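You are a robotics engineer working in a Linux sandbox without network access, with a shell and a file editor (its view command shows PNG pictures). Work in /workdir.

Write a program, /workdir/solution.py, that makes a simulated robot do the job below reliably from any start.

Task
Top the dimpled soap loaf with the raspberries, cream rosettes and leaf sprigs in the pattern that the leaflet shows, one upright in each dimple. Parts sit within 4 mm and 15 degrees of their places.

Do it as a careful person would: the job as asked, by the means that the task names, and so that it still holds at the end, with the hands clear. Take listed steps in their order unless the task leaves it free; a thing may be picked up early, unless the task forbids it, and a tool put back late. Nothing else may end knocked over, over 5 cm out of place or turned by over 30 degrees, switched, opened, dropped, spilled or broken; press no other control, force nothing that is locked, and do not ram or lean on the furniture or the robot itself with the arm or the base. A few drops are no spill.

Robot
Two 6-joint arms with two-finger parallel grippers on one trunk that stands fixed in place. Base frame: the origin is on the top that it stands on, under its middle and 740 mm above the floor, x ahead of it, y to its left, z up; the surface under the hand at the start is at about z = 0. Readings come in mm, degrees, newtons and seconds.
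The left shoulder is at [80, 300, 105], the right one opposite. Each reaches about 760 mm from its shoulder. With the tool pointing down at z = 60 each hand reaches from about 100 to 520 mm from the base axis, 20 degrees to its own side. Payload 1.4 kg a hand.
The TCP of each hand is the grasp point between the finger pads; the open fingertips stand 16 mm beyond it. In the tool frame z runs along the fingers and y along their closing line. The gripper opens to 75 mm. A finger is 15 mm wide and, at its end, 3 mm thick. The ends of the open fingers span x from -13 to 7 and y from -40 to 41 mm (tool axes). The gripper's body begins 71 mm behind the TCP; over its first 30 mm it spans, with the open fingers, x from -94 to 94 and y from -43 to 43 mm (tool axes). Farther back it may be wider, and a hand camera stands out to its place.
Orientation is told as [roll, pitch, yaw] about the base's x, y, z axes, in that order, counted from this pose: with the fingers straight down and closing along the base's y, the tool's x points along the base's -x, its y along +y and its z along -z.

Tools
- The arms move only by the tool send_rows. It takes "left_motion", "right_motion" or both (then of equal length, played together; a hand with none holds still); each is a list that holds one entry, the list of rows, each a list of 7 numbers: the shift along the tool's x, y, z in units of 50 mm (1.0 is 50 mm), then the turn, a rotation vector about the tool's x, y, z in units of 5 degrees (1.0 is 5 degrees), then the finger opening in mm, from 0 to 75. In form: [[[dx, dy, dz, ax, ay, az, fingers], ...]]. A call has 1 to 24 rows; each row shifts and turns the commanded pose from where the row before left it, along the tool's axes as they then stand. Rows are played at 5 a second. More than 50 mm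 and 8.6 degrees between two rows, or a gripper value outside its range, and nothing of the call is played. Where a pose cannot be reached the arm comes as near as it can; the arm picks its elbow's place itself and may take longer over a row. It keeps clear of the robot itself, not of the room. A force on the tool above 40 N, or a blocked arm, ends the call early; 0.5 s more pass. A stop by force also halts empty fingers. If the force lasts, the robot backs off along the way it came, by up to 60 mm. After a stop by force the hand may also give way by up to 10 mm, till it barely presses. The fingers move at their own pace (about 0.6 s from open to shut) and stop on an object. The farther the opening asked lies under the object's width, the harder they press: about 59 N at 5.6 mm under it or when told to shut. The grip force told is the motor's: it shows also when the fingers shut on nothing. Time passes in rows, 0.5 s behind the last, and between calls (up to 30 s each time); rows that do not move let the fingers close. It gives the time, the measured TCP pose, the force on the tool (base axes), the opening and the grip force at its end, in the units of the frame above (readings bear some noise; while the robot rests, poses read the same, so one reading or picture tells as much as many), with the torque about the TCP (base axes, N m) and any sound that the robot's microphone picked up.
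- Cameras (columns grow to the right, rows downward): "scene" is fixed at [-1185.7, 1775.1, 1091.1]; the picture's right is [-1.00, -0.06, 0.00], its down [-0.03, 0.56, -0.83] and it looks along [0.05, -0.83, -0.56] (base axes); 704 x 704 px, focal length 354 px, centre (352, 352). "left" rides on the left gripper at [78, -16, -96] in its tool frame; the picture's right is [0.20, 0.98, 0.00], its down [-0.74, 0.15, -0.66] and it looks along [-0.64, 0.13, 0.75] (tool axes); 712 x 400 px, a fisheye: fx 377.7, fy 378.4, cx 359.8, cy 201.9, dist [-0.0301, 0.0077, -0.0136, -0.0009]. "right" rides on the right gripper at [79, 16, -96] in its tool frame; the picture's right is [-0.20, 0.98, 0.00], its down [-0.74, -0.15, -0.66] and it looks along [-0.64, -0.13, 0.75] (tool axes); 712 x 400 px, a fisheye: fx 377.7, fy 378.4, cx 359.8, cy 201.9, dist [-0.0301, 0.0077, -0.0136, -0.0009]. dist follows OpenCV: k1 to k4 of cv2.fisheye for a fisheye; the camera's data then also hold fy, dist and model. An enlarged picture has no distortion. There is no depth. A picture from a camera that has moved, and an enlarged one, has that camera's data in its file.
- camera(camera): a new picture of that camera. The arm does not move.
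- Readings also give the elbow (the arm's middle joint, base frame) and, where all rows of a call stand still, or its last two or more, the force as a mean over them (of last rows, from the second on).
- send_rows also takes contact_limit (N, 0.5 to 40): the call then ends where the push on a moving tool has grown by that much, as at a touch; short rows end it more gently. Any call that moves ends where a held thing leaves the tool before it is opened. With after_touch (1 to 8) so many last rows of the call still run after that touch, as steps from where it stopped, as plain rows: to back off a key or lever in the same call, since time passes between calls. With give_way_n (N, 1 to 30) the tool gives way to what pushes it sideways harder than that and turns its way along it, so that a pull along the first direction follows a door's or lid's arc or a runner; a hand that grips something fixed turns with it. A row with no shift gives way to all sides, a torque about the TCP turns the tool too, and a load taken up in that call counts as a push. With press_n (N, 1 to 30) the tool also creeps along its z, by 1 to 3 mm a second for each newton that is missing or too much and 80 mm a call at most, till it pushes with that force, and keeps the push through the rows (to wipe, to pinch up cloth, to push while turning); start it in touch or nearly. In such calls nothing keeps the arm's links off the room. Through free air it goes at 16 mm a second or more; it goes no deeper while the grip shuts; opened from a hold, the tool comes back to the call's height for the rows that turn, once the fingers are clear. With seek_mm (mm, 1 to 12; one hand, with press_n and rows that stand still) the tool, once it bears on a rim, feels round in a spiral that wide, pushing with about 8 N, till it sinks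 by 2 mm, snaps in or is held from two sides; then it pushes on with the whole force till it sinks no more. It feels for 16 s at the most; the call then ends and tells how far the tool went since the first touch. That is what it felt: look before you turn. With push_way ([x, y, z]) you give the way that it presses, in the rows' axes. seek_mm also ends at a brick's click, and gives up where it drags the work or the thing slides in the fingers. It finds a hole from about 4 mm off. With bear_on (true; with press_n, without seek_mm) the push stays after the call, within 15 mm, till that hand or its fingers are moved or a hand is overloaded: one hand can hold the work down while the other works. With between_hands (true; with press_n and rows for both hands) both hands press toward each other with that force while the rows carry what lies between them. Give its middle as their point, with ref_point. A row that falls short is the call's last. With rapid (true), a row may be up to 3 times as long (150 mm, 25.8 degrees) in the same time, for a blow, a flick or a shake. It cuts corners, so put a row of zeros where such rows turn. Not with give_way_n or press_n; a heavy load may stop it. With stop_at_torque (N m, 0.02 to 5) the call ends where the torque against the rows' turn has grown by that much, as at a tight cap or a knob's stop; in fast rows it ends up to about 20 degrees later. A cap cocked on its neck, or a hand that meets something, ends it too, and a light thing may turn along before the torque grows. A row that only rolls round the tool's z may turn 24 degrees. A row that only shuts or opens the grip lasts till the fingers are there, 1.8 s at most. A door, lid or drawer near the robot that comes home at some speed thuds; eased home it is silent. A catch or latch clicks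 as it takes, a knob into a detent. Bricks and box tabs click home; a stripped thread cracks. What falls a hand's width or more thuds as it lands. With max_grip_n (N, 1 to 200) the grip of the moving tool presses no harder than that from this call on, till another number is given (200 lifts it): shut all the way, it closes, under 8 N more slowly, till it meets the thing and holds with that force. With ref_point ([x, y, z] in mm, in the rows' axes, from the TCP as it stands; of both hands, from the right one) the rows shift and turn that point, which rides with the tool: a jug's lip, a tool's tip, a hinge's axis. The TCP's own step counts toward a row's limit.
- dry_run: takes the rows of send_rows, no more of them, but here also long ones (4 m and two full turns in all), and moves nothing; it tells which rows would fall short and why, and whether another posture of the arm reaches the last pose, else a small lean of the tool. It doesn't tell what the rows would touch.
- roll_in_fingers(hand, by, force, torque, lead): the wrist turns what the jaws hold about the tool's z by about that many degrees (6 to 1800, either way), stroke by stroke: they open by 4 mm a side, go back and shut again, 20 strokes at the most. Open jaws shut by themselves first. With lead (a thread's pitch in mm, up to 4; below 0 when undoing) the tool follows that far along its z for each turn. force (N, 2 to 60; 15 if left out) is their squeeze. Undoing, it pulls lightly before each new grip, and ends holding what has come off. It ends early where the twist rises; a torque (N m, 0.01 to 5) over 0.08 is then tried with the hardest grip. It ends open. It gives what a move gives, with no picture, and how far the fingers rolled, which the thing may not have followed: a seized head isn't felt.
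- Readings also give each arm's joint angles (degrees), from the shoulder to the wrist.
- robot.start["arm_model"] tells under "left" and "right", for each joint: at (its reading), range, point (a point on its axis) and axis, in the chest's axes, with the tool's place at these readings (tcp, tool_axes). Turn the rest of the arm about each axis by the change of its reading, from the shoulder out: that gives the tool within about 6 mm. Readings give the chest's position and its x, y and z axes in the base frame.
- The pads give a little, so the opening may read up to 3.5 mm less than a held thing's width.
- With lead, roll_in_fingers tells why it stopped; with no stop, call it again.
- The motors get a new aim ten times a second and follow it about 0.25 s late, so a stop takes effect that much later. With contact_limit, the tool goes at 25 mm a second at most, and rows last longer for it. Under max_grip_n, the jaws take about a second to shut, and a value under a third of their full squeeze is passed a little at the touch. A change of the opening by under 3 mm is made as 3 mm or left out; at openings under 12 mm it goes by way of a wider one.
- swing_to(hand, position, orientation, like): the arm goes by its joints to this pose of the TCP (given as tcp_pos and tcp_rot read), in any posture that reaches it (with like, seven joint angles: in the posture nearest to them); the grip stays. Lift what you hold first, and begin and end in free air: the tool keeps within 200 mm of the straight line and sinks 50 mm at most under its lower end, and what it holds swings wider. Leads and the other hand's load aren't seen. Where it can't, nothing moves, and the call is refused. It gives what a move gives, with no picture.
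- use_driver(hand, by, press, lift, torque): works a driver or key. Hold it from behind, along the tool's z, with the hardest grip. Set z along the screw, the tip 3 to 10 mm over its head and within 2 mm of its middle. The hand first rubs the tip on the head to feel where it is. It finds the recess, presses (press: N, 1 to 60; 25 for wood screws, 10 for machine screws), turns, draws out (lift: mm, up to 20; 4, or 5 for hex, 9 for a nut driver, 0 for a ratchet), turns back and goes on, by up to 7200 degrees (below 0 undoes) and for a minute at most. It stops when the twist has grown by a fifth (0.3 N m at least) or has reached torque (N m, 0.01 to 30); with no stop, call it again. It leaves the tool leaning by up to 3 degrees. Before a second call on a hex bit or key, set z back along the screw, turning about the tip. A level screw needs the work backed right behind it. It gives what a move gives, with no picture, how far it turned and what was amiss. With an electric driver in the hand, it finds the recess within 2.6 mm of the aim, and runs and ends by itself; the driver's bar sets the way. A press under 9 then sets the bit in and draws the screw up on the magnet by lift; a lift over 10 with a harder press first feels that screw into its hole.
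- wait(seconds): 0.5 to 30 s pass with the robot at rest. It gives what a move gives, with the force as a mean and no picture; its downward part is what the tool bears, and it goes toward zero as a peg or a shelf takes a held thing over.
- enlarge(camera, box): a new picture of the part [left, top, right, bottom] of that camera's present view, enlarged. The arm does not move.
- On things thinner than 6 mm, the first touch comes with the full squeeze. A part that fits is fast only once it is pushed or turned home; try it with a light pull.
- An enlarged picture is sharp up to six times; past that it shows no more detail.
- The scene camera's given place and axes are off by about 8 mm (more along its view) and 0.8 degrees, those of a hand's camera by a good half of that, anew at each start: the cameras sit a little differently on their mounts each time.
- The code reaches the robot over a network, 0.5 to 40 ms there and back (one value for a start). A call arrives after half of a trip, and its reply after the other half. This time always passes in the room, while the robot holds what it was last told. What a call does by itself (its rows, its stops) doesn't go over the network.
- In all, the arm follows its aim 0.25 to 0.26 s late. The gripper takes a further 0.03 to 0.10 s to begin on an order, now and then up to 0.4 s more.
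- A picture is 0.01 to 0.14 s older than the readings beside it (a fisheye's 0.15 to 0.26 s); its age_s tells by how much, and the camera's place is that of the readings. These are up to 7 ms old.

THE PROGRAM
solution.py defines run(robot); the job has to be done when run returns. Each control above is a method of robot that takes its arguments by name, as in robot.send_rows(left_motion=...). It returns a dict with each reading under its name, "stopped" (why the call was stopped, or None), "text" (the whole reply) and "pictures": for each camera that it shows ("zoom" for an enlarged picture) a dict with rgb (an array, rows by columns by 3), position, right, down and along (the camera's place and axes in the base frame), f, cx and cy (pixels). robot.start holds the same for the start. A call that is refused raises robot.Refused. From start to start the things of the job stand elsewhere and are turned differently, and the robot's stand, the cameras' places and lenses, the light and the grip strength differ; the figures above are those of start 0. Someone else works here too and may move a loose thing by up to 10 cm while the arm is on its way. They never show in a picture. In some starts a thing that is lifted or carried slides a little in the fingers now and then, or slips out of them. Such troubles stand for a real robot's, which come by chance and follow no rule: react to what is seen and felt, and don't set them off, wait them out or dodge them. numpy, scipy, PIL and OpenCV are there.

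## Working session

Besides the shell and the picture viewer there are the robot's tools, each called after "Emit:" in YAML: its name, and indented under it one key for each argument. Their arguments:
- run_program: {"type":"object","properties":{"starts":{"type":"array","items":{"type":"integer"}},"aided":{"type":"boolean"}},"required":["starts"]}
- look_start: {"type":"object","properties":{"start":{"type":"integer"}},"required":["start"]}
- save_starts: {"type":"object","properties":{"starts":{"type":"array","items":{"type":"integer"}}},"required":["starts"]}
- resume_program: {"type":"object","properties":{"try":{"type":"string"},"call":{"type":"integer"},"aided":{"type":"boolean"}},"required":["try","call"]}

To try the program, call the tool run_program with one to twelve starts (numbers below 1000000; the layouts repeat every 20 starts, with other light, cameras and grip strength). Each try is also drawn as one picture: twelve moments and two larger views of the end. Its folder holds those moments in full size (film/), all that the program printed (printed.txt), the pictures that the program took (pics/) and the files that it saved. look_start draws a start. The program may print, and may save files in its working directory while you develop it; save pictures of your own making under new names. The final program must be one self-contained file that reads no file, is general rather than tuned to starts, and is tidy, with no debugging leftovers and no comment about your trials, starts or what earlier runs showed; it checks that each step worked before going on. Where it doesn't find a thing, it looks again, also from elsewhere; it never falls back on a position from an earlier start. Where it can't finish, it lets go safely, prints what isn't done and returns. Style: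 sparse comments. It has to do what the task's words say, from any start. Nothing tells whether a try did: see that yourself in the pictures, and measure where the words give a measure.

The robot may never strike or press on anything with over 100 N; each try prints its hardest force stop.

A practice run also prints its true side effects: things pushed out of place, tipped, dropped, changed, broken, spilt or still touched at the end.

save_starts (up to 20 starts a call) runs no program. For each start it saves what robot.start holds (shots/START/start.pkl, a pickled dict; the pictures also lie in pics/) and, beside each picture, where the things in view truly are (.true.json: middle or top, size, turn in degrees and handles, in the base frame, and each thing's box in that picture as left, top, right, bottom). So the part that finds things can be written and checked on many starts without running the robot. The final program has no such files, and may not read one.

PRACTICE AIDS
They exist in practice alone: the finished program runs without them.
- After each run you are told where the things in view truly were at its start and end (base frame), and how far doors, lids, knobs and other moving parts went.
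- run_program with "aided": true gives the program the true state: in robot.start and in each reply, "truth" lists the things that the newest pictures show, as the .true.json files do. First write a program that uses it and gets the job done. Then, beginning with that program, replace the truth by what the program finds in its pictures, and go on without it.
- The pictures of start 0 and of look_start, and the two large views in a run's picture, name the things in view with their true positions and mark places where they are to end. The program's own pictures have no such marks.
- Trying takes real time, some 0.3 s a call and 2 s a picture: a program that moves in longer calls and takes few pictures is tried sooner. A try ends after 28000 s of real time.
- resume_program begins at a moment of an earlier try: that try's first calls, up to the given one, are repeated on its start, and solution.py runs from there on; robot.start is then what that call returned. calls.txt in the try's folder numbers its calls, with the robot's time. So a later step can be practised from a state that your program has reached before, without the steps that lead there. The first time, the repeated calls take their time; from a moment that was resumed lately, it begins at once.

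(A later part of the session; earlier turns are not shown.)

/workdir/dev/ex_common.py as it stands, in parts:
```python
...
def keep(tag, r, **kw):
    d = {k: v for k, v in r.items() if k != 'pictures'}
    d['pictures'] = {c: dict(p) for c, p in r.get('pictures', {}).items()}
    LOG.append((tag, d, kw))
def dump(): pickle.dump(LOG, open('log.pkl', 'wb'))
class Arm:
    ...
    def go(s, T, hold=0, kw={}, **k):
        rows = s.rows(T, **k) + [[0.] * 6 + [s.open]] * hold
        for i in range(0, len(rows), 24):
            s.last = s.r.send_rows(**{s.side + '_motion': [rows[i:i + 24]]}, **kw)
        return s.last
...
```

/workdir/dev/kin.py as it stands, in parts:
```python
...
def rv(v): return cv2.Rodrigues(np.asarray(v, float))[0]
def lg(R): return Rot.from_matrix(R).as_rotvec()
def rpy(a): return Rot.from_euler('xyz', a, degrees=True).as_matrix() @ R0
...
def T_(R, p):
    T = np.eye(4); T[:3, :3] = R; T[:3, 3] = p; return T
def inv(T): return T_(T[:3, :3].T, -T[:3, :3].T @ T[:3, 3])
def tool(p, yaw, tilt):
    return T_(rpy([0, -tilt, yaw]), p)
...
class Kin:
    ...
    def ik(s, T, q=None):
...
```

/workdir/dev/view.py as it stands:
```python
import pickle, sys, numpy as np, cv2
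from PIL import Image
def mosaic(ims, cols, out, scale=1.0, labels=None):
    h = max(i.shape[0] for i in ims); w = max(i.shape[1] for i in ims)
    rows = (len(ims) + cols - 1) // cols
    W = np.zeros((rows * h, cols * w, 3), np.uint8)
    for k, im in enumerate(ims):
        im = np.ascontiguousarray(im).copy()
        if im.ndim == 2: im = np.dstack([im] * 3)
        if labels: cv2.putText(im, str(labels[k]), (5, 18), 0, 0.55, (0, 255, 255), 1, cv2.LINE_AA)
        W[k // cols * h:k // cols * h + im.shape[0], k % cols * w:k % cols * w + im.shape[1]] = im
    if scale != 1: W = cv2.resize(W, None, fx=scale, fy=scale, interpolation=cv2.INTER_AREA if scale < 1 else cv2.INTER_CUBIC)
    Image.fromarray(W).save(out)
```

View /workdir/pics/v.png

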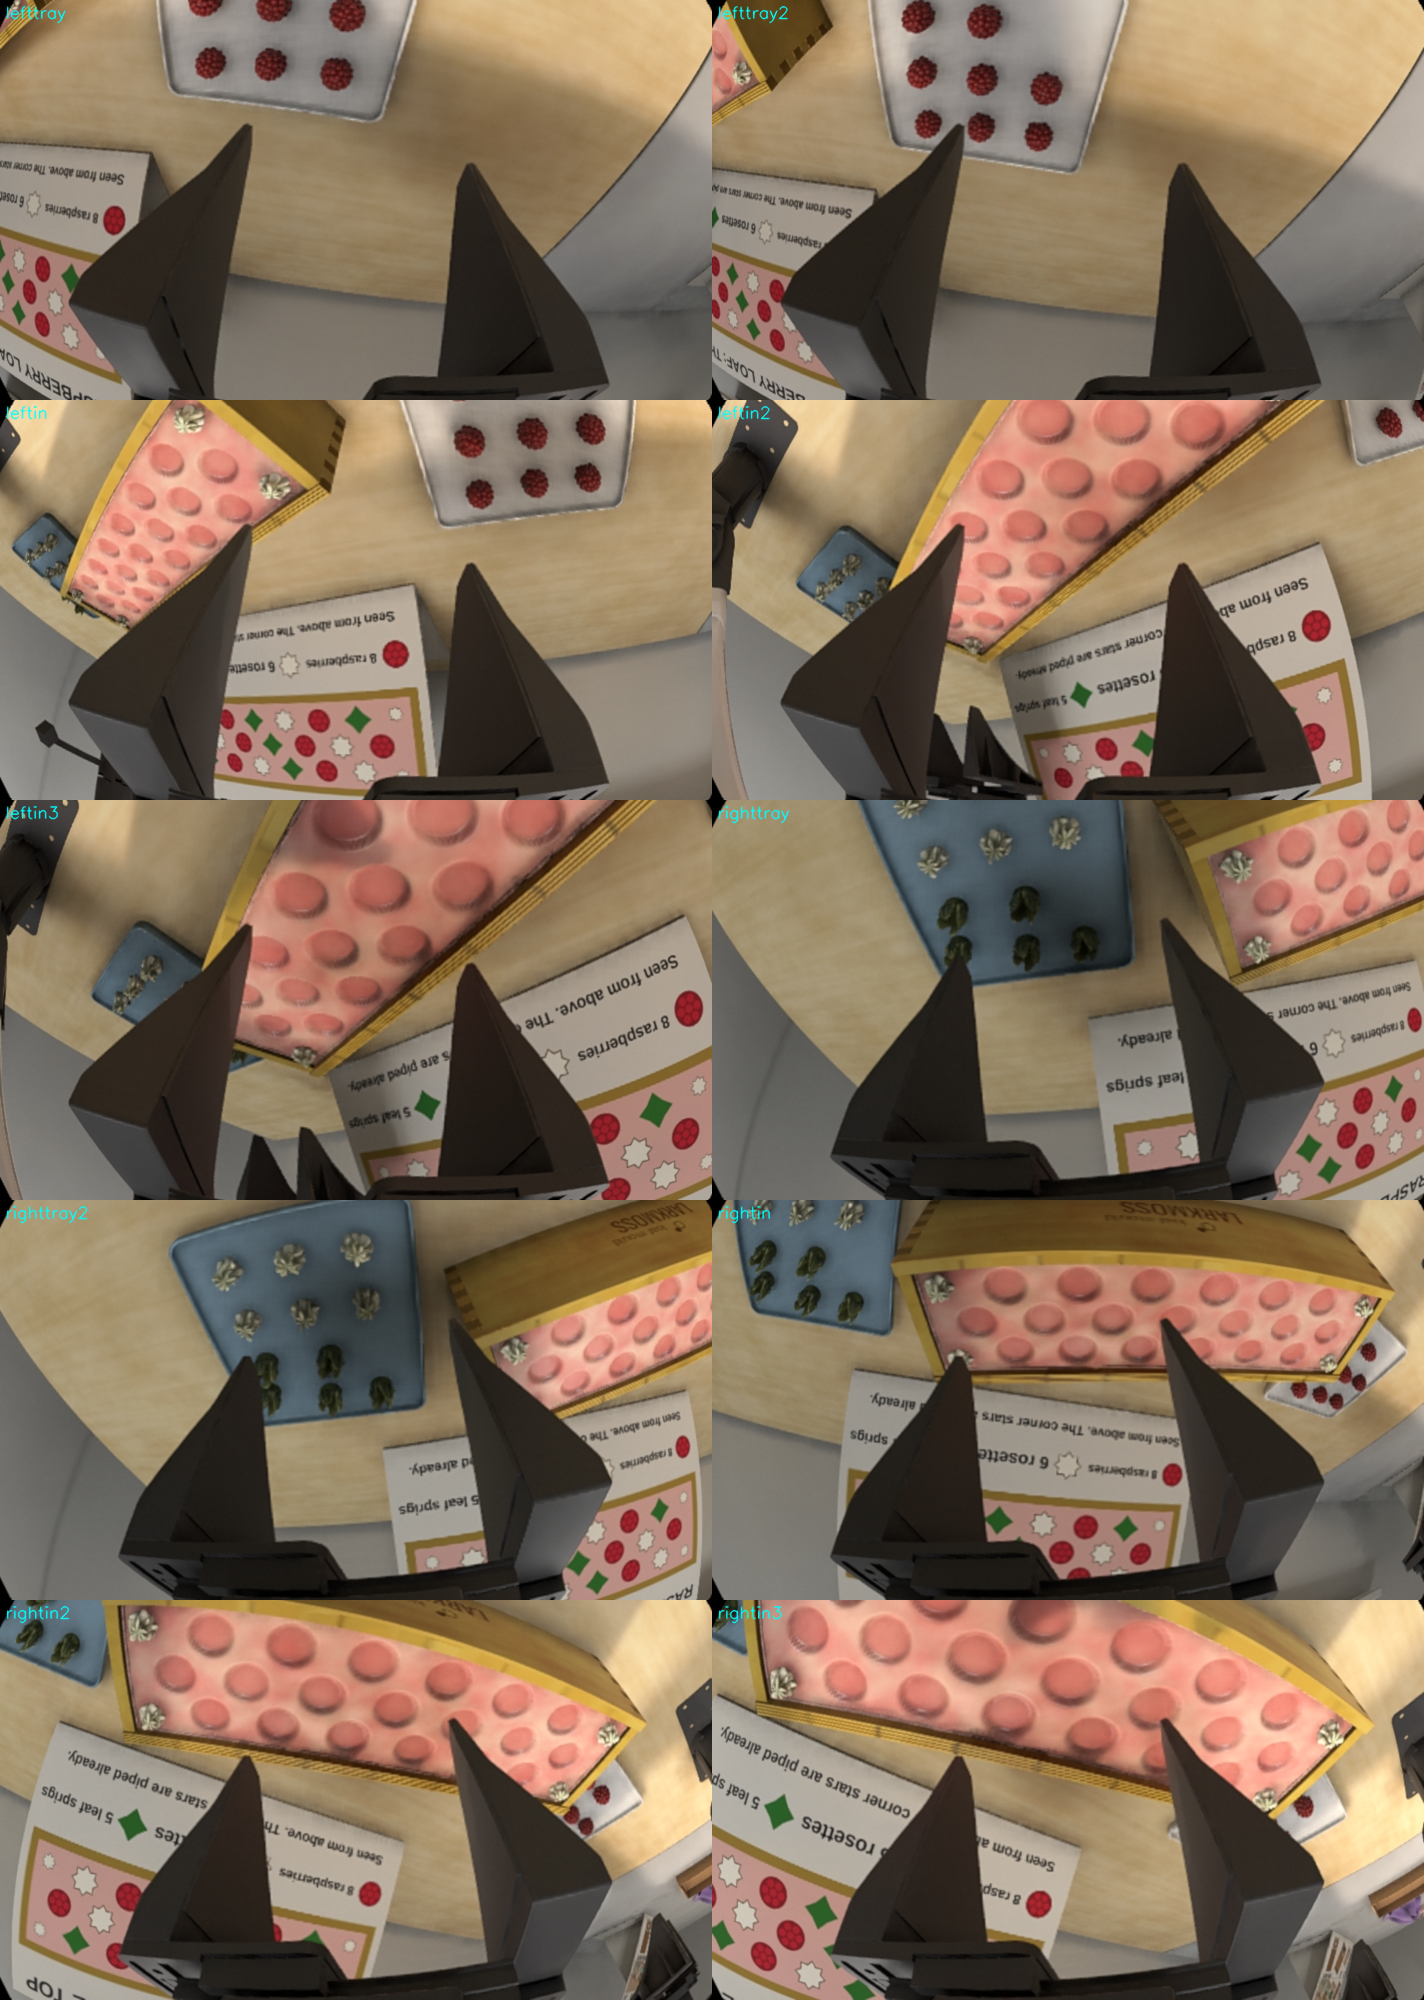

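```bash
cd /workdir/dev; cat > cam.py <<'EOF'
from kin import *
def cam_pose(p):
    u, _, vt = np.linalg.svd(np.c_[p['right'], p['down'], p['along']])
    return T_(u @ vt, p['position'])
def proj(p, X):
    X = np.asarray(X, float)
    if p.get('model') == 'fisheye':
        r = np.hypot(X[..., 0], X[..., 1]) + 1e-9; th = np.arctan2(r, X[..., 2]); k = p['dist']; t2 = th * th
        s = th * (1 + t2 * (k[0] + t2 * (k[1] + t2 * (k[2] + t2 * k[3])))) / r
        s = np.where(th < 1.3, s, 1e4)
        return np.stack([p['cx'] + p['f'] * s * X[..., 0], p['cy'] + p['fy'] * s * X[..., 1]], -1)
    return np.stack([p['cx'] + p['f'] * X[..., 0] / X[..., 2], p['cy'] + p.get('fy', p['f']) * X[..., 1] / X[..., 2]], -1)
def ray(p, uv):
    uv = np.asarray(uv, float)
    x = (uv[..., 0] - p['cx']) / p['f']; y = (uv[..., 1] - p['cy']) / p.get('fy', p['f'])
    if p.get('model') != 'fisheye':
        v = np.stack([x, y, np.ones_like(x)], -1); return v / np.linalg.norm(v, axis=-1, keepdims=True)
    r = np.hypot(x, y) + 1e-12; th = r.copy(); k = p['dist']
    for _ in range(12):
        t2 = th * th; th = r / (1 + t2 * (k[0] + t2 * (k[1] + t2 * (k[2] + t2 * k[3]))))
    return np.stack([np.sin(th) * x / r, np.sin(th) * y / r, np.cos(th)], -1)
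def app(T, X): return np.asarray(X, float) @ T[:3, :3].T + T[:3, 3]
def rectify(p, T, xr, yr, z, res=2., img=None):
    xs = np.arange(xr[0], xr[1], 1 / res); ys = np.arange(yr[1], yr[0], -1 / res)
    X = np.stack(list(np.meshgrid(xs, ys)) + [np.full((len(ys), len(xs)), z)], -1)
    uv = (proj(p, app(T, X)) - 0.5).astype(np.float32)
    return cv2.remap(p['rgb'] if img is None else img, uv[..., 0], uv[..., 1], cv2.INTER_LINEAR)
def loaf_T(t): return T_(rv([0, 0, np.radians(t['yaw'])]), [t['centre'][0], t['centre'][1], 0])
EOF
python3 -c "
from cam import *; from view import *
import json
ims=[];lab=[]
for s in (3,9):
    d=pickle.load(open(f'../shots/{s}/start.pkl','rb')); t=json.load(open(f'../shots/{s}/pics/000_scene.true.json'))['things'][0]
    p=d['pictures']['scene']; ims.append(rectify(p,inv(cam_pose(p))@loaf_T(t),(-200,200),(-80,80),75)); lab.append(s)
L=pickle.load(open('../runs/003_start0/log.pkl','rb'))
t=L[0][1]['truth'][0]
for l in L:
    if l[0] in ('leftin','leftin2','leftin3','rightin','rightin2','rightin3'):
        p=list(l[1]['pictures'].values())[0]; ims.append(rectify(p,inv(cam_pose(p))@loaf_T(t),(-200,200),(-80,80),75)); lab.append(l[0])
for im in ims:
    cv2.rectangle(im,(400-332,160-108),(400+332,160+108),(0,0,255),1)
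mosaic(ims,2,'../pics/v.png',labels=lab)
print(L[1][1]['taken'],L[1][1]['text'])
"
```

```text
 taken
```

View /workdir/pics/v.png

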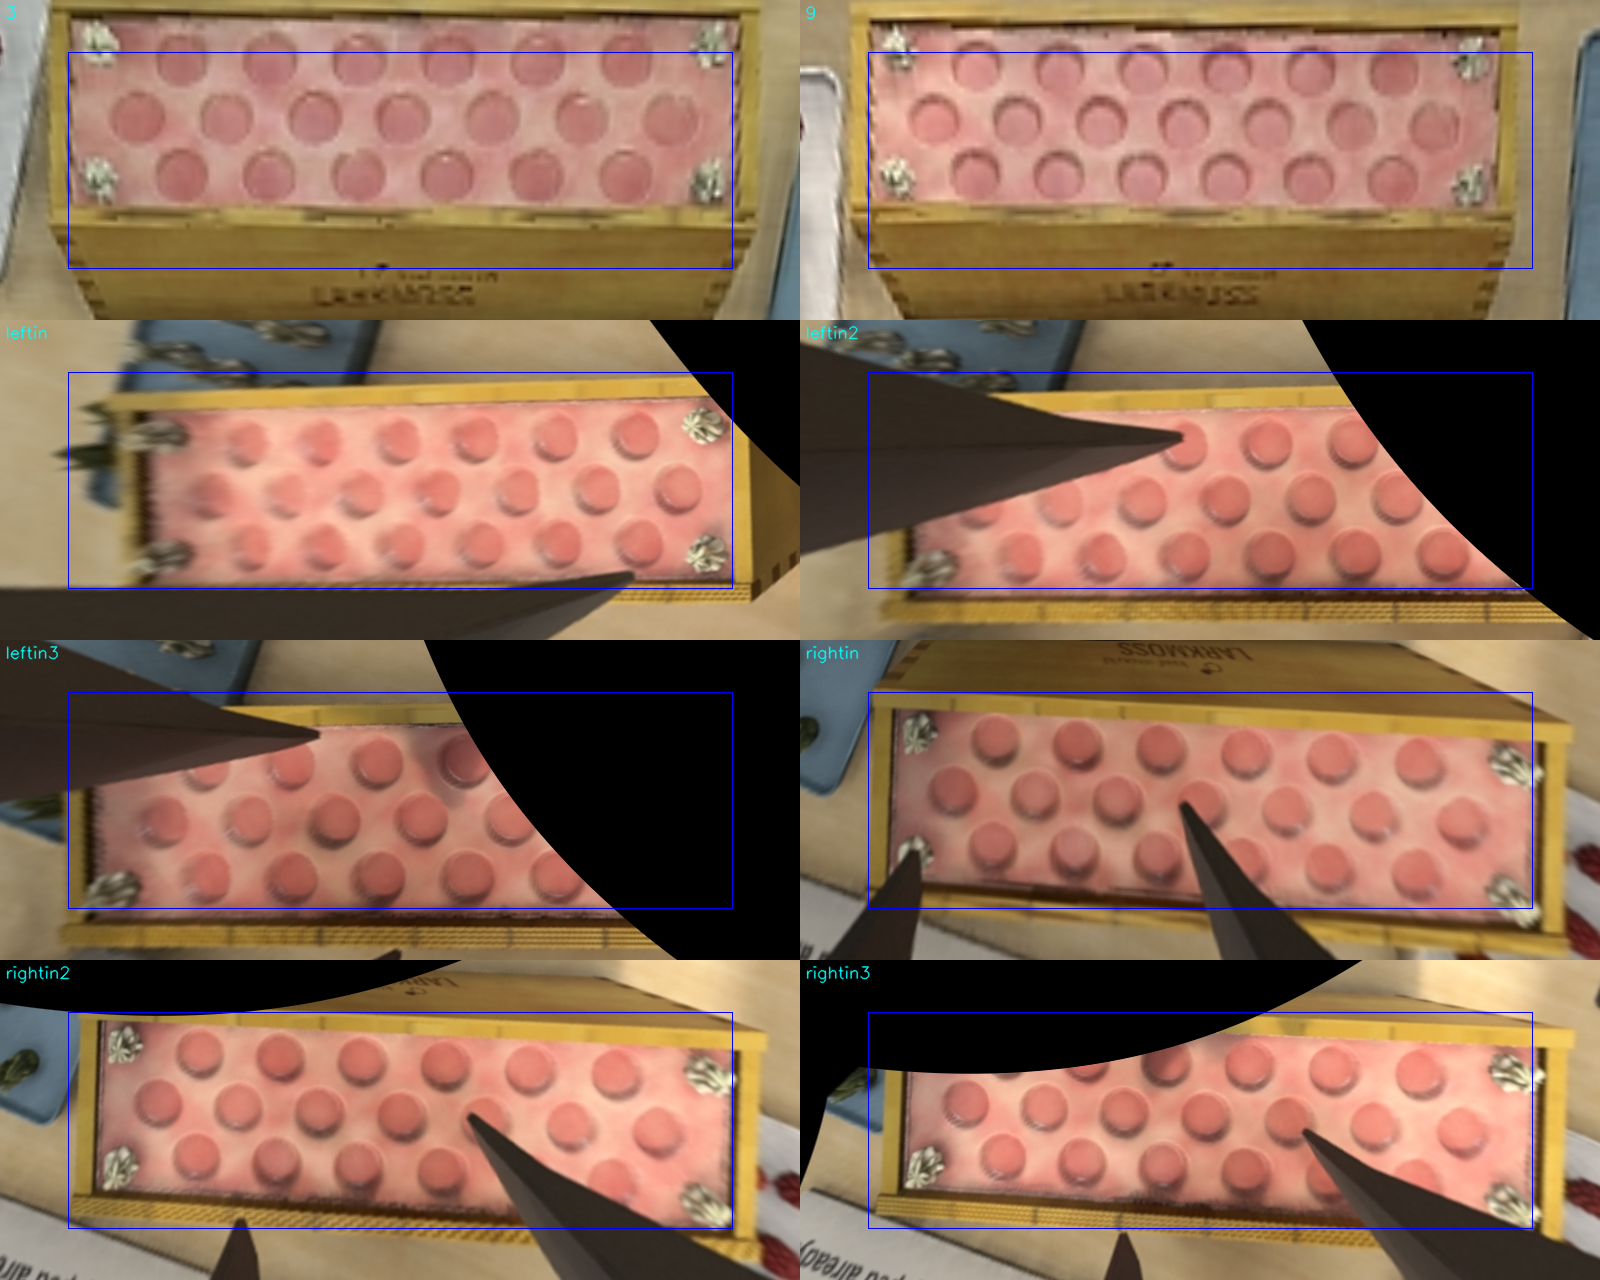

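View /workdir/runs/003_start0/film.png

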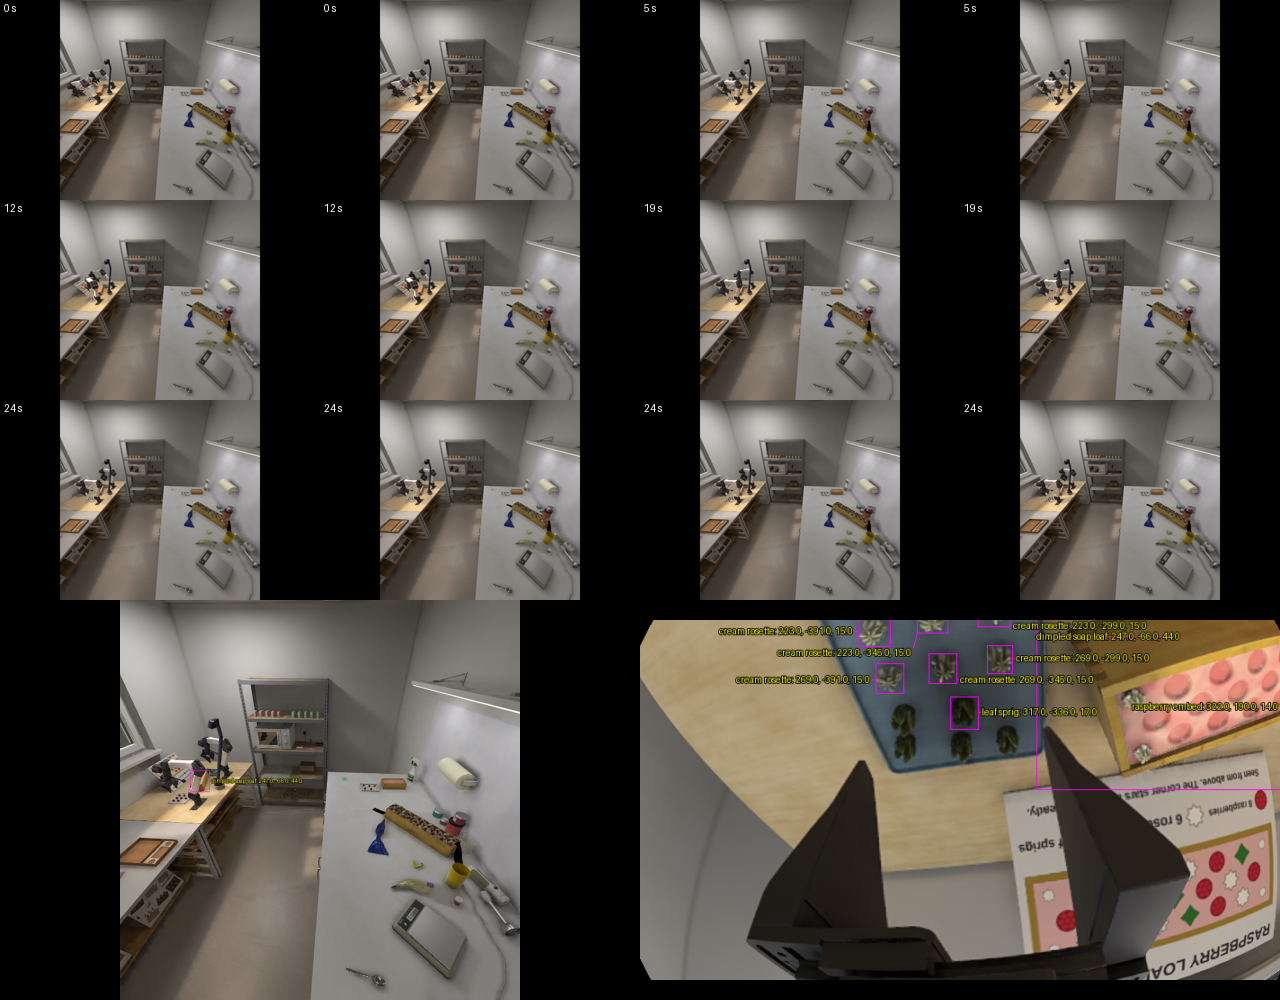

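```bash
cd /workdir/dev && cat > ex2.py <<'EOF'
def run(robot):
    keep('start', robot.start)
    tr = robot.start['truth']; lf = [t for t in tr if 'loaf' in t['name']][0]; TL = loaf_T(lf)
    rng = np.random.default_rng(int(lf['centre'][0]))
    L, R = Arm(robot, 'left'), Arm(robot, 'right')
    def shot(A, tag, box=None):
        r = robot.camera(camera=A.side) if box is None else robot.enlarge(camera=A.side, box=box)
        keep(tag, r, cmd=A.cmd.copy(), side=A.side, read={k: v for k, v in A.last.items() if k not in ('pictures', 'truth')})
    for A, sg in ((L, 1), (R, -1)):
        A.go(tool([250, sg * 330, 160], 0, 12))
    for A, sg in ((L, 1), (R, -1)):
        A.go(tool([250, sg * 330, 160], 0, 12))
        for w in (75, 50, 30, 15, 0):
            A.open = float(w); A.go(A.cmd, hold=4); shot(A, 'fing')
            if w in (30, 0): shot(A, 'fingz', [256, 60, 456, 260])
        A.open = 32.
        base = np.array([60, sg * 300.])
        n = 0
        for _ in range(400):
            p = app(TL, [rng.uniform(-140, 140), rng.uniform(-40, 40), rng.choice([118, 125, 135, 160])])
            d = p[:2] - base; rad = np.degrees(np.arctan2(d[1], d[0]))
            T = tool(p, rad + rng.uniform(-45, 45), rng.uniform(3, 25))
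            q, e = A.kin.ik(T)
            if e > 0.1 or abs(q[3]) > np.radians(84) or q[2] < np.radians(25): continue
            if n == 0: A.go(tool([250, sg * 200, 165], -sg * 20, 15))
            A.go(T, hold=1); shot(A, 'loaf'); n += 1
            if n % 5 == 1: shot(A, 'loafz', [156, 0, 556, 400])
            if n % 7 == 0:
                for st in ([0, 0, -2], [2, 0, 0], [-4, 0, 0], [0, 4, 0], [0, -8, 0]):
                    T = A.cmd.copy(); T[:3, 3] += st; A.go(T, hold=1); shot(A, 'loafs')
            if n == 14: break
        A.go(tool([250, sg * 200, 165], -sg * 20, 15))
        names = ['raspberry'] if sg == 1 else ['rosette', 'leaf']
        for nm in names:
            c = [t['centre'] for t in tr if nm in t['name']][0]
            d = np.array(c[:2]) - base; rad = np.degrees(np.arctan2(d[1], d[0]))
            if np.linalg.norm(d) > 440: continue
            A.go(tool([c[0], c[1], 150], rad, 15))
            for z, tl in ((90, 15), (55, 10)):
                A.go(tool([c[0], c[1], z], rad, tl), hold=1); shot(A, 'tray')
            shot(A, 'trayz', [256, 0, 456, 200])
            A.go(tool([c[0], c[1], 150], rad, 15))
        A.go(tool([200, sg * 380, 160], sg * 20, 12))
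    dump()
EOF
cat kin.py <(grep -v '^from kin' cam.py) ex_common.py ex2.py > ../solution.py
```

```text
(no output)
```

Emit:
run_program:
  starts: [0,1,2,7]
  aided: true

```text
start 0: the program ran to its end; ended at 129 s after 157 calls; force stops 0; side effects: none; picture: runs/004_start0/film.png
truly, at the start (base frame, mm): dimpled soap loaf middle [247.0, -66.0, 44.0], turned 110.0 degrees; raspberry embed middle [322.0, 190.0, 14.0], turned -65.0 degrees; raspberry embed middle [272.0, 281.0, 14.0], turned 51.0 degrees; raspberry embed middle [272.0, 235.0, 14.0], turned 98.0 degrees; raspberry embed middle [272.0, 189.0, 14.0], turned 145.0 degrees; raspberry embed middle [318.0, 281.0, 14.0], turned -168.0 degrees; raspberry embed middle [318.0, 235.0, 14.0], turned -121.0 degrees; cream rosette middle [223.0, -299.0, 15.0], turned -90.0 degrees; cream rosette middle [223.0, -345.0, 15.0], turned -43.0 degrees; cream rosette middle [223.0, -391.0, 15.0], turned 4.0 degrees; cream rosette middle [269.0, -299.0, 15.0], turned 51.0 degrees; cream rosette middle [269.0, -345.0, 15.0], turned 98.0 degrees; cream rosette middle [269.0, -391.0, 15.0], turned 145.0 degrees; leaf sprig middle [317.0, -336.0, 17.0], turned -143.0 degrees; leaf sprig middle [351.0, -400.0, 17.0], turned 8.0 degrees; leaf sprig middle [315.0, -391.0, 17.0], turned 4.0 degrees
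truly, at the end (base frame, mm): dimpled soap loaf middle [158.0, -68.0, 44.0], turned 113.0 degrees; raspberry embed middle [322.0, 190.0, 14.0], turned -65.0 degrees; raspberry embed middle [226.0, 235.0, 14.0], turned -43.0 degrees; raspberry embed middle [226.0, 189.0, 14.0], turned 4.0 degrees; raspberry embed middle [272.0, 281.0, 14.0], turned 51.0 degrees; raspberry embed middle [272.0, 235.0, 14.0], turned 98.0 degrees; raspberry embed middle [272.0, 189.0, 14.0], turned 145.0 degrees; raspberry embed middle [318.0, 281.0, 14.0], turned -168.0 degrees; raspberry embed middle [318.0, 235.0, 14.0], turned -121.0 degrees; cream rosette middle [223.0, -299.0, 15.0], turned -90.0 degrees; cream rosette middle [223.0, -345.0, 15.0], turned -43.0 degrees; cream rosette middle [223.0, -391.0, 15.0], turned 4.0 degrees; cream rosette middle [269.0, -299.0, 15.0], turned 51.0 degrees; cream rosette middle [269.0, -345.0, 15.0], turned 98.0 degrees; cream rosette middle [269.0, -391.0, 15.0], turned 145.0 degrees; leaf sprig middle [317.0, -336.0, 17.0], turned -143.0 degrees

start 1: the program ran to its end; ended at 123 s after 157 calls; force stops 0; side effects: none; picture: runs/004_start1/film.png
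truly, at the start (base frame, mm): dimpled soap loaf middle [226.0, -19.0, 44.0], turned -139.0 degrees; raspberry embed middle [226.0, 331.0, 14.0], turned -90.0 degrees; raspberry embed middle [226.0, 285.0, 14.0], turned -43.0 degrees; raspberry embed middle [272.0, 331.0, 14.0], turned 51.0 degrees; raspberry embed middle [272.0, 285.0, 14.0], turned 98.0 degrees; raspberry embed middle [272.0, 239.0, 14.0], turned 145.0 degrees; raspberry embed middle [318.0, 331.0, 14.0], turned -168.0 degrees; raspberry embed middle [318.0, 285.0, 14.0], turned -121.0 degrees; cream rosette middle [223.0, -249.0, 15.0], turned -90.0 degrees; cream rosette middle [223.0, -295.0, 15.0], turned -43.0 degrees; cream rosette middle [223.0, -341.0, 15.0], turned 4.0 degrees; cream rosette middle [269.0, -249.0, 15.0], turned 51.0 degrees; cream rosette middle [269.0, -295.0, 15.0], turned 98.0 degrees; cream rosette middle [363.0, -356.0, 15.0], turned -58.0 degrees; leaf sprig middle [315.0, -249.0, 17.0], turned -90.0 degrees; leaf sprig middle [315.0, -295.0, 17.0], turned -43.0 degrees
truly, at the end (base frame, mm): dimpled soap loaf middle [226.0, -19.0, 44.0], turned -139.0 degrees; raspberry embed middle [226.0, 331.0, 14.0], turned -90.0 degrees; raspberry embed middle [226.0, 285.0, 14.0], turned -43.0 degrees; raspberry embed middle [226.0, 239.0, 14.0], turned 4.0 degrees; raspberry embed middle [272.0, 331.0, 14.0], turned 51.0 degrees; raspberry embed middle [272.0, 285.0, 14.0], turned 98.0 degrees; raspberry embed middle [272.0, 239.0, 14.0], turned 145.0 degrees; raspberry embed middle [318.0, 331.0, 14.0], turned -168.0 degrees; raspberry embed middle [318.0, 285.0, 14.0], turned -121.0 degrees; cream rosette middle [223.0, -249.0, 15.0], turned -90.0 degrees; cream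 rosette middle [223.0, -295.0, 15.0], turned -43.0 degrees; cream rosette middle [223.0, -341.0, 15.0], turned 4.0 degrees; cream rosette middle [269.0, -249.0, 15.0], turned 51.0 degrees; cream rosette middle [269.0, -295.0, 15.0], turned 98.0 degrees; cream rosette middle [363.0, -356.0, 15.0], turned -58.0 degrees; leaf sprig middle [315.0, -249.0, 17.0], turned -90.0 degrees

start 2: the program ran to its end; ended at 131 s after 157 calls; force stops 0; side effects: none; picture: runs/004_start2/film.png
truly, at the start (base frame, mm): dimpled soap loaf middle [199.0, 92.0, 44.0], turned 84.0 degrees; raspberry embed middle [176.0, 431.0, 14.0], turned -90.0 degrees; raspberry embed middle [176.0, 385.0, 14.0], turned -43.0 degrees; raspberry embed middle [176.0, 339.0, 14.0], turned 4.0 degrees; raspberry embed middle [222.0, 431.0, 14.0], turned 51.0 degrees; raspberry embed middle [222.0, 385.0, 14.0], turned 98.0 degrees; raspberry embed middle [222.0, 339.0, 14.0], turned 145.0 degrees; raspberry embed middle [268.0, 431.0, 14.0], turned -168.0 degrees; raspberry embed middle [276.0, 333.0, 14.0], turned -150.0 degrees; cream rosette middle [302.0, -254.0, 15.0], turned -165.0 degrees; cream rosette middle [219.0, -195.0, 15.0], turned 98.0 degrees; cream rosette middle [219.0, -241.0, 15.0], turned 145.0 degrees; leaf sprig middle [265.0, -149.0, 17.0], turned -90.0 degrees; leaf sprig middle [265.0, -241.0, 17.0], turned 4.0 degrees; leaf sprig middle [311.0, -149.0, 17.0], turned 51.0 degrees; leaf sprig middle [313.0, -214.0, 17.0], turned -116.0 degrees
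truly, at the end (base frame, mm): dimpled soap loaf middle [199.0, 92.0, 44.0], turned 84.0 degrees; raspberry embed middle [176.0, 431.0, 14.0], turned -90.0 degrees; raspberry embed middle [176.0, 385.0, 14.0], turned -43.0 degrees; raspberry embed middle [176.0, 339.0, 14.0], turned 4.0 degrees; raspberry embed middle [222.0, 431.0, 14.0], turned 51.0 degrees; raspberry embed middle [222.0, 385.0, 14.0], turned 98.0 degrees; raspberry embed middle [222.0, 339.0, 14.0], turned 145.0 degrees; raspberry embed middle [268.0, 431.0, 14.0], turned -168.0 degrees; raspberry embed middle [276.0, 333.0, 14.0], turned -150.0 degrees; cream rosette middle [173.0, -149.0, 15.0], turned -90.0 degrees; cream rosette middle [302.0, -254.0, 15.0], turned -165.0 degrees; cream rosette middle [173.0, -241.0, 15.0], turned 4.0 degrees; cream rosette middle [219.0, -149.0, 15.0], turned 51.0 degrees; cream rosette middle [219.0, -195.0, 15.0], turned 98.0 degrees; cream rosette middle [219.0, -241.0, 15.0], turned 145.0 degrees; leaf sprig middle [265.0, -149.0, 17.0], turned -90.0 degrees

start 7: the program ran to its end; ended at 124 s after 157 calls; force stops 0; side effects: none; picture: runs/004_start7/film.png
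truly, at the start (base frame, mm): dimpled soap loaf middle [184.0, 39.0, 44.0], turned -71.0 degrees; raspberry embed middle [225.0, 375.0, 14.0], turned 55.0 degrees; raspberry embed middle [228.0, 329.0, 14.0], turned 102.0 degrees; raspberry embed middle [231.0, 284.0, 14.0], turned 149.0 degrees; raspberry embed middle [271.0, 378.0, 14.0], turned -164.0 degrees; raspberry embed middle [279.0, 299.0, 14.0], turned -145.0 degrees; cream rosette middle [173.0, -199.0, 15.0], turned -90.0 degrees; cream rosette middle [173.0, -245.0, 15.0], turned -43.0 degrees; cream rosette middle [173.0, -291.0, 15.0], turned 4.0 degrees; cream rosette middle [219.0, -199.0, 15.0], turned 51.0 degrees; cream rosette middle [219.0, -245.0, 15.0], turned 98.0 degrees; cream rosette middle [219.0, -291.0, 15.0], turned 145.0 degrees; leaf sprig middle [265.0, -199.0, 17.0], turned -90.0 degrees; leaf sprig middle [265.0, -245.0, 17.0], turned -43.0 degrees; leaf sprig middle [265.0, -291.0, 17.0], turned 4.0 degrees; leaf sprig middle [304.0, -192.0, 17.0], turned 3.0 degrees
truly, at the end (base frame, mm): dimpled soap loaf middle [184.0, 39.0, 44.0], turned -71.0 degrees; raspberry embed middle [164.0, 370.0, 14.0], turned -96.0 degrees; raspberry embed middle [182.0, 327.0, 14.0], turned -39.0 degrees; raspberry embed middle [185.0, 281.0, 14.0], turned 8.0 degrees; raspberry embed middle [225.0, 375.0, 14.0], turned 55.0 degrees; raspberry embed middle [228.0, 329.0, 14.0], turned 102.0 degrees; raspberry embed middle [231.0, 284.0, 14.0], turned 149.0 degrees; raspberry embed middle [271.0, 378.0, 14.0], turned -164.0 degrees; raspberry embed middle [279.0, 299.0, 14.0], turned -145.0 degrees; cream rosette middle [173.0, -199.0, 15.0], turned -90.0 degrees; cream rosette middle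 [173.0, -245.0, 15.0], turned -43.0 degrees; cream rosette middle [173.0, -291.0, 15.0], turned 4.0 degrees; cream rosette middle [219.0, -199.0, 15.0], turned 51.0 degrees; cream rosette middle [219.0, -245.0, 15.0], turned 98.0 degrees; cream rosette middle [219.0, -291.0, 15.0], turned 145.0 degrees; leaf sprig middle [265.0, -199.0, 17.0], turned -90.0 degrees
```

```bash
ls /workdir/runs; du -sh /workdir/runs; df -h /workdir
```

```text
002_start1
003_start0
004_start0
004_start1
004_start2
004_start7
475M	/workdir/runs
Filesystem      Size  Used Avail Use% Mounted on
/dev/vda        252G  1.9G   80G   3% /
```

```bash
cd /workdir/dev; python3 -c "
from view import *
ims=[];ims2=[]
for s in (0,1,2,7):
    L=pickle.load(open(f'../runs/004_start{s}/log.pkl','rb'))
    prev=None
    for i,l in enumerate(L):
        t=[t for t in l[1]['truth'] if 'loaf' in t['name']]
        if t and t[0]['centre']!=prev: prev=t[0]['centre']; print(s,i,l[0],prev,t[0]['yaw'],l[2].get('read',{}).get('time_s'),l[2].get('read',{}).get('left_tcp_pos'))
    z=[l[1]['pictures']['zoom']['rgb'] for l in L if l[0]=='loafz']; ims+=[z[1],z[4]]
    if s in (1,7): ims2+=[l[1]['pictures']['zoom']['rgb'] for l in L if l[0]=='trayz']
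    if s==1: f=[l[1]['pictures']['zoom']['rgb'] for l in L if l[0]=='fingz']
mosaic(ims,4,'../pics/v.png',scale=0.7)
mosaic(ims2[:3]+f[:2]+ims2[3:]+f[2:],5,'../pics/v2.png',scale=0.56)
"
```

```text
0 0 start [247.0, -66.0, 44.0] 110.0 None None
0 8 loaf [158.0, -68.0, 44.0] 113.0 16.6 [205.7, -2.6, 118.6]
1 0 start [226.0, -19.0, 44.0] -139.0 None None
2 0 start [199.0, 92.0, 44.0] 84.0 None None
7 0 start [184.0, 39.0, 44.0] -71.0 None None
```

View /workdir/pics/v.png

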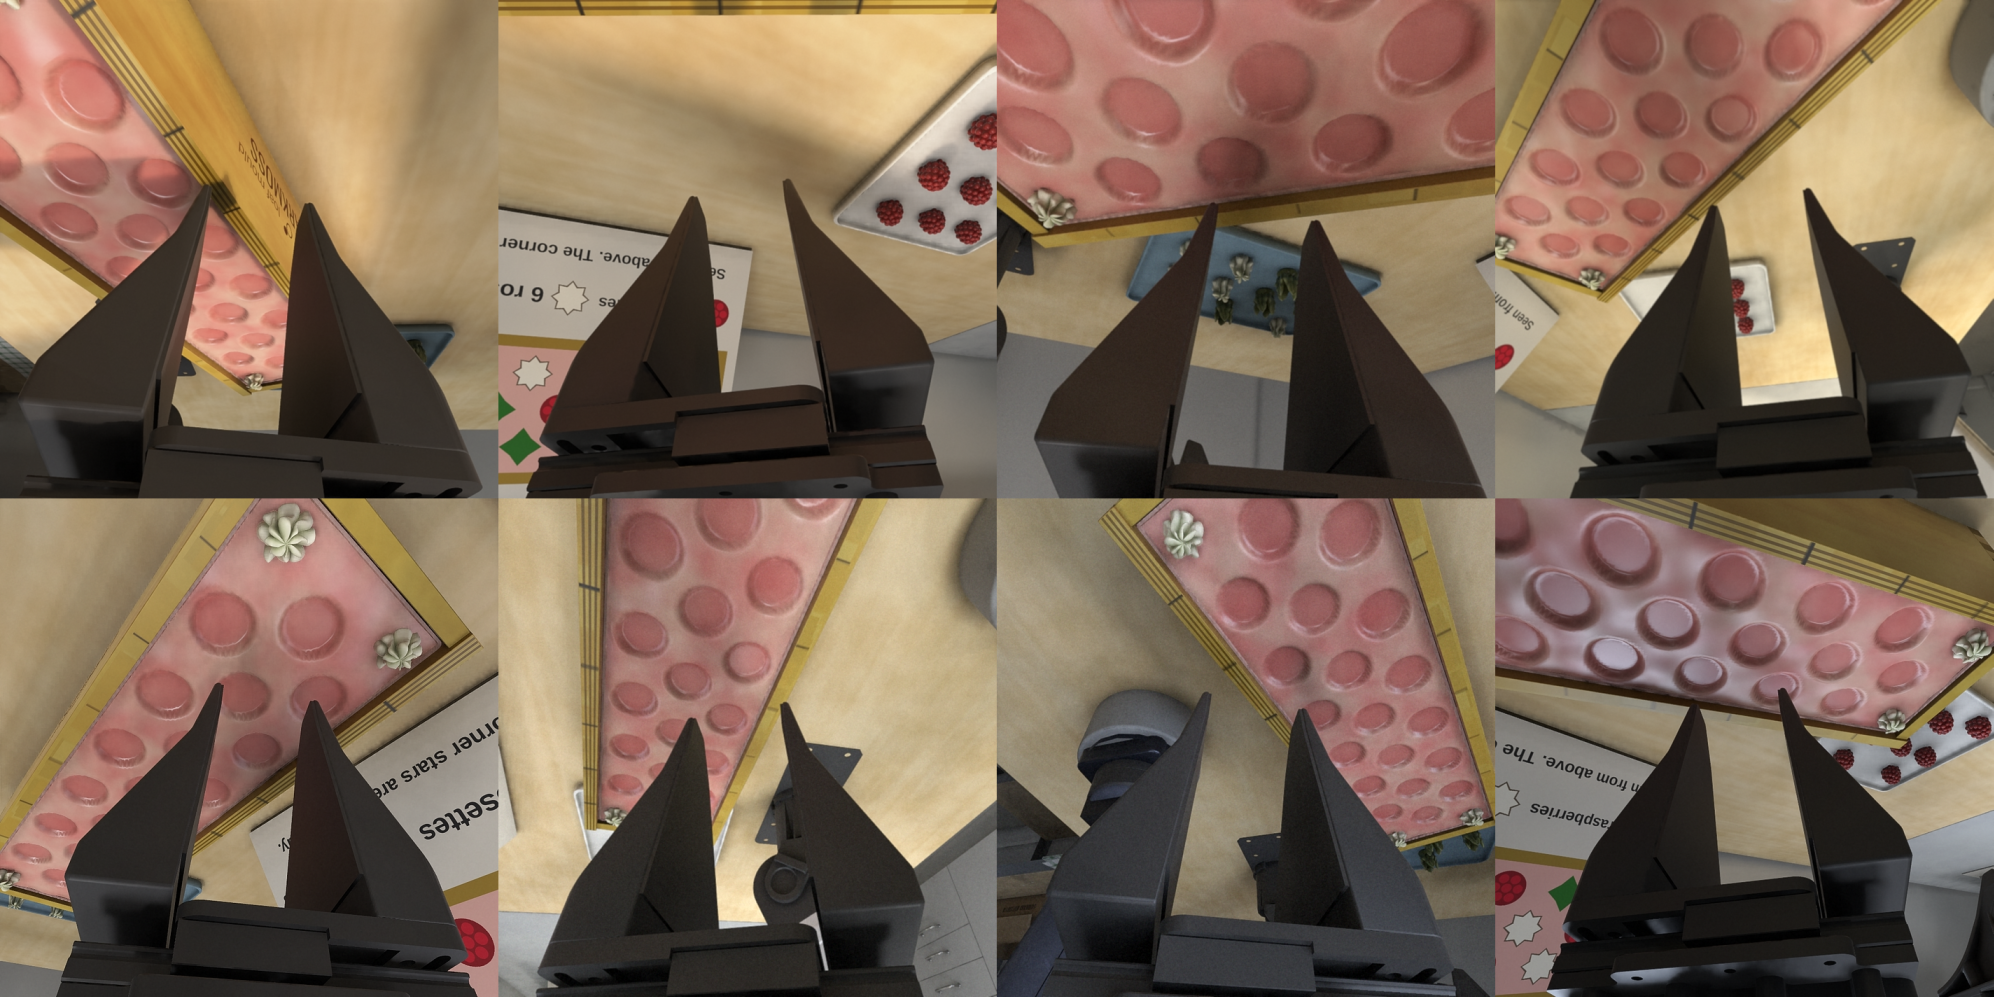

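View /workdir/pics/v2.png

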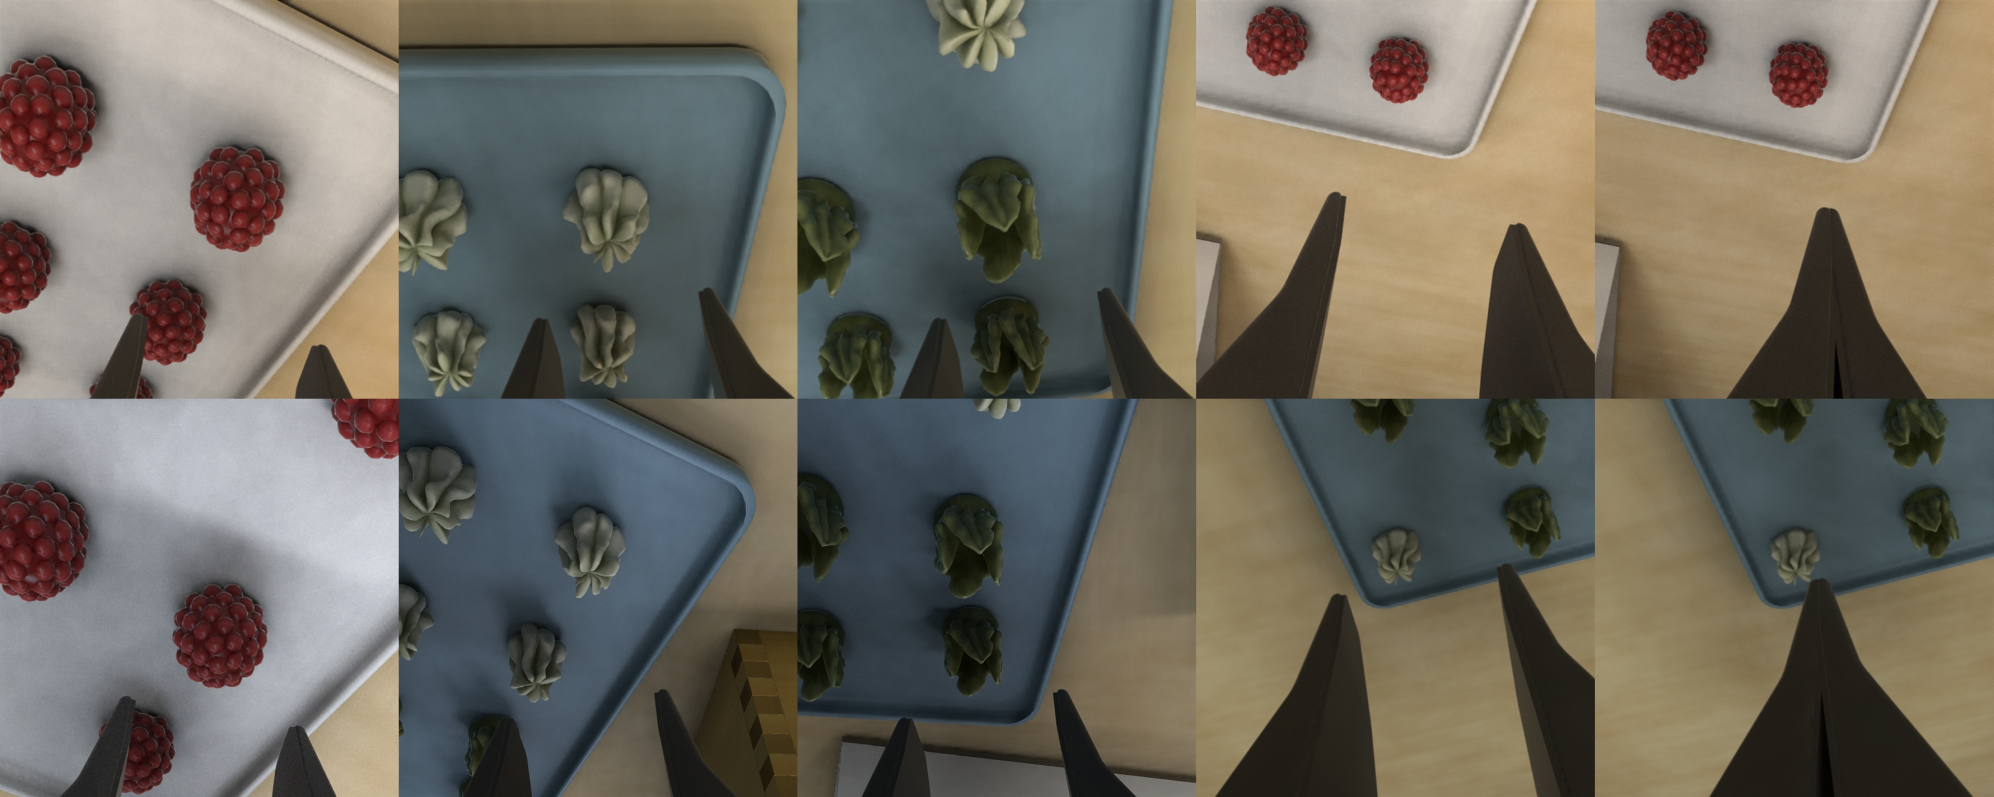

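```bash
cd /workdir/dev; cat > fing.py <<'EOF'
from cam import *; from view import *
np.set_printoptions(precision=2,suppress=True,linewidth=150)
def nominal(d,side,p): return inv(T_(rpy(d[side+'_tcp_rot']),d[side+'_tcp_pos']))@cam_pose(p)
Cs={'left':[], 'right':[]}; acc={'left':[], 'right':[]}
for s in range(20):
    d=pickle.load(open(f'../shots/{s}/start.pkl','rb'))
    for side in Cs: Cs[side].append(nominal(d,side,d['pictures'][side]))
for side in Cs:
    C=np.mean(Cs[side],0); print(side,C[:3,3],np.degrees(lg(C[:3,:3]))); print(np.array2string(C[:3,:3],precision=4))
    Cs[side]=T_(Rot.from_matrix(C[:3,:3]).as_matrix(),C[:3,3])
pickle.dump(Cs,open('nom.pkl','wb'))
ims=[]
for s in (1,2,7):
  L=pickle.load(open(f'../runs/004_start{s}/log.pkl','rb'))
  for l in L:
    if l[0]=='fing':
        side=l[2]['side']; p=l[1]['pictures'][side]; w=l[2]['read'][side+'_grip_width']; im=p['rgb'].copy()
        print(s,side,w,end='; ')
        if s==1 and (w>70 or w<2 or 28<w<32):
            for sg in (-1,1):
                for x,z in ((0,0),(0,16),(7,16),(-7,16)):
                    uv=proj(p,app(inv(Cs[side]),[x,sg*w/2,z])); cv2.circle(im,tuple(int(v) for v in uv),1,(0,255,255),-1)
            ims.append(im)
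mosaic(ims,3,'../pics/v.png',scale=0.9)
EOF
python3 fing.py
```

```text
left [ 78.27 -16.17 -96.39] [-34.34 -27.97  74.7 ]
[[ 0.2029 -0.7385 -0.643 ]
 [ 0.9792  0.1531  0.1331]
 [ 0.0002 -0.6566  0.7542]]
right [ 77.89  16.11 -95.96] [-29.5  -36.23  96.82]
[[-0.2029 -0.7386 -0.6428]
 [ 0.9792 -0.1531 -0.1332]
 [-0.     -0.6565  0.7543]]
1 left 75.0; 1 left 49.9; 1 left 30.1; 1 left 15.0; 1 left 0.0; 1 right 75.0; 1 right 49.9; 1 right 30.1; 1 right 15.0; 1 right 0.0; 2 left 74.9; 2 left 50.2; 2 left 30.0; 2 left 14.9; 2 left 0.0; 2 right 74.9; 2 right 50.2; 2 right 30.0; 2 right 14.9; 2 right 0.0; 7 left 75.1; 7 left 49.9; 7 left 29.9; 7 left 15.1; 7 left 0.0; 7 right 75.1; 7 right 49.9; 7 right 29.9; 7 right 15.1; 7 right 0.0; 
```

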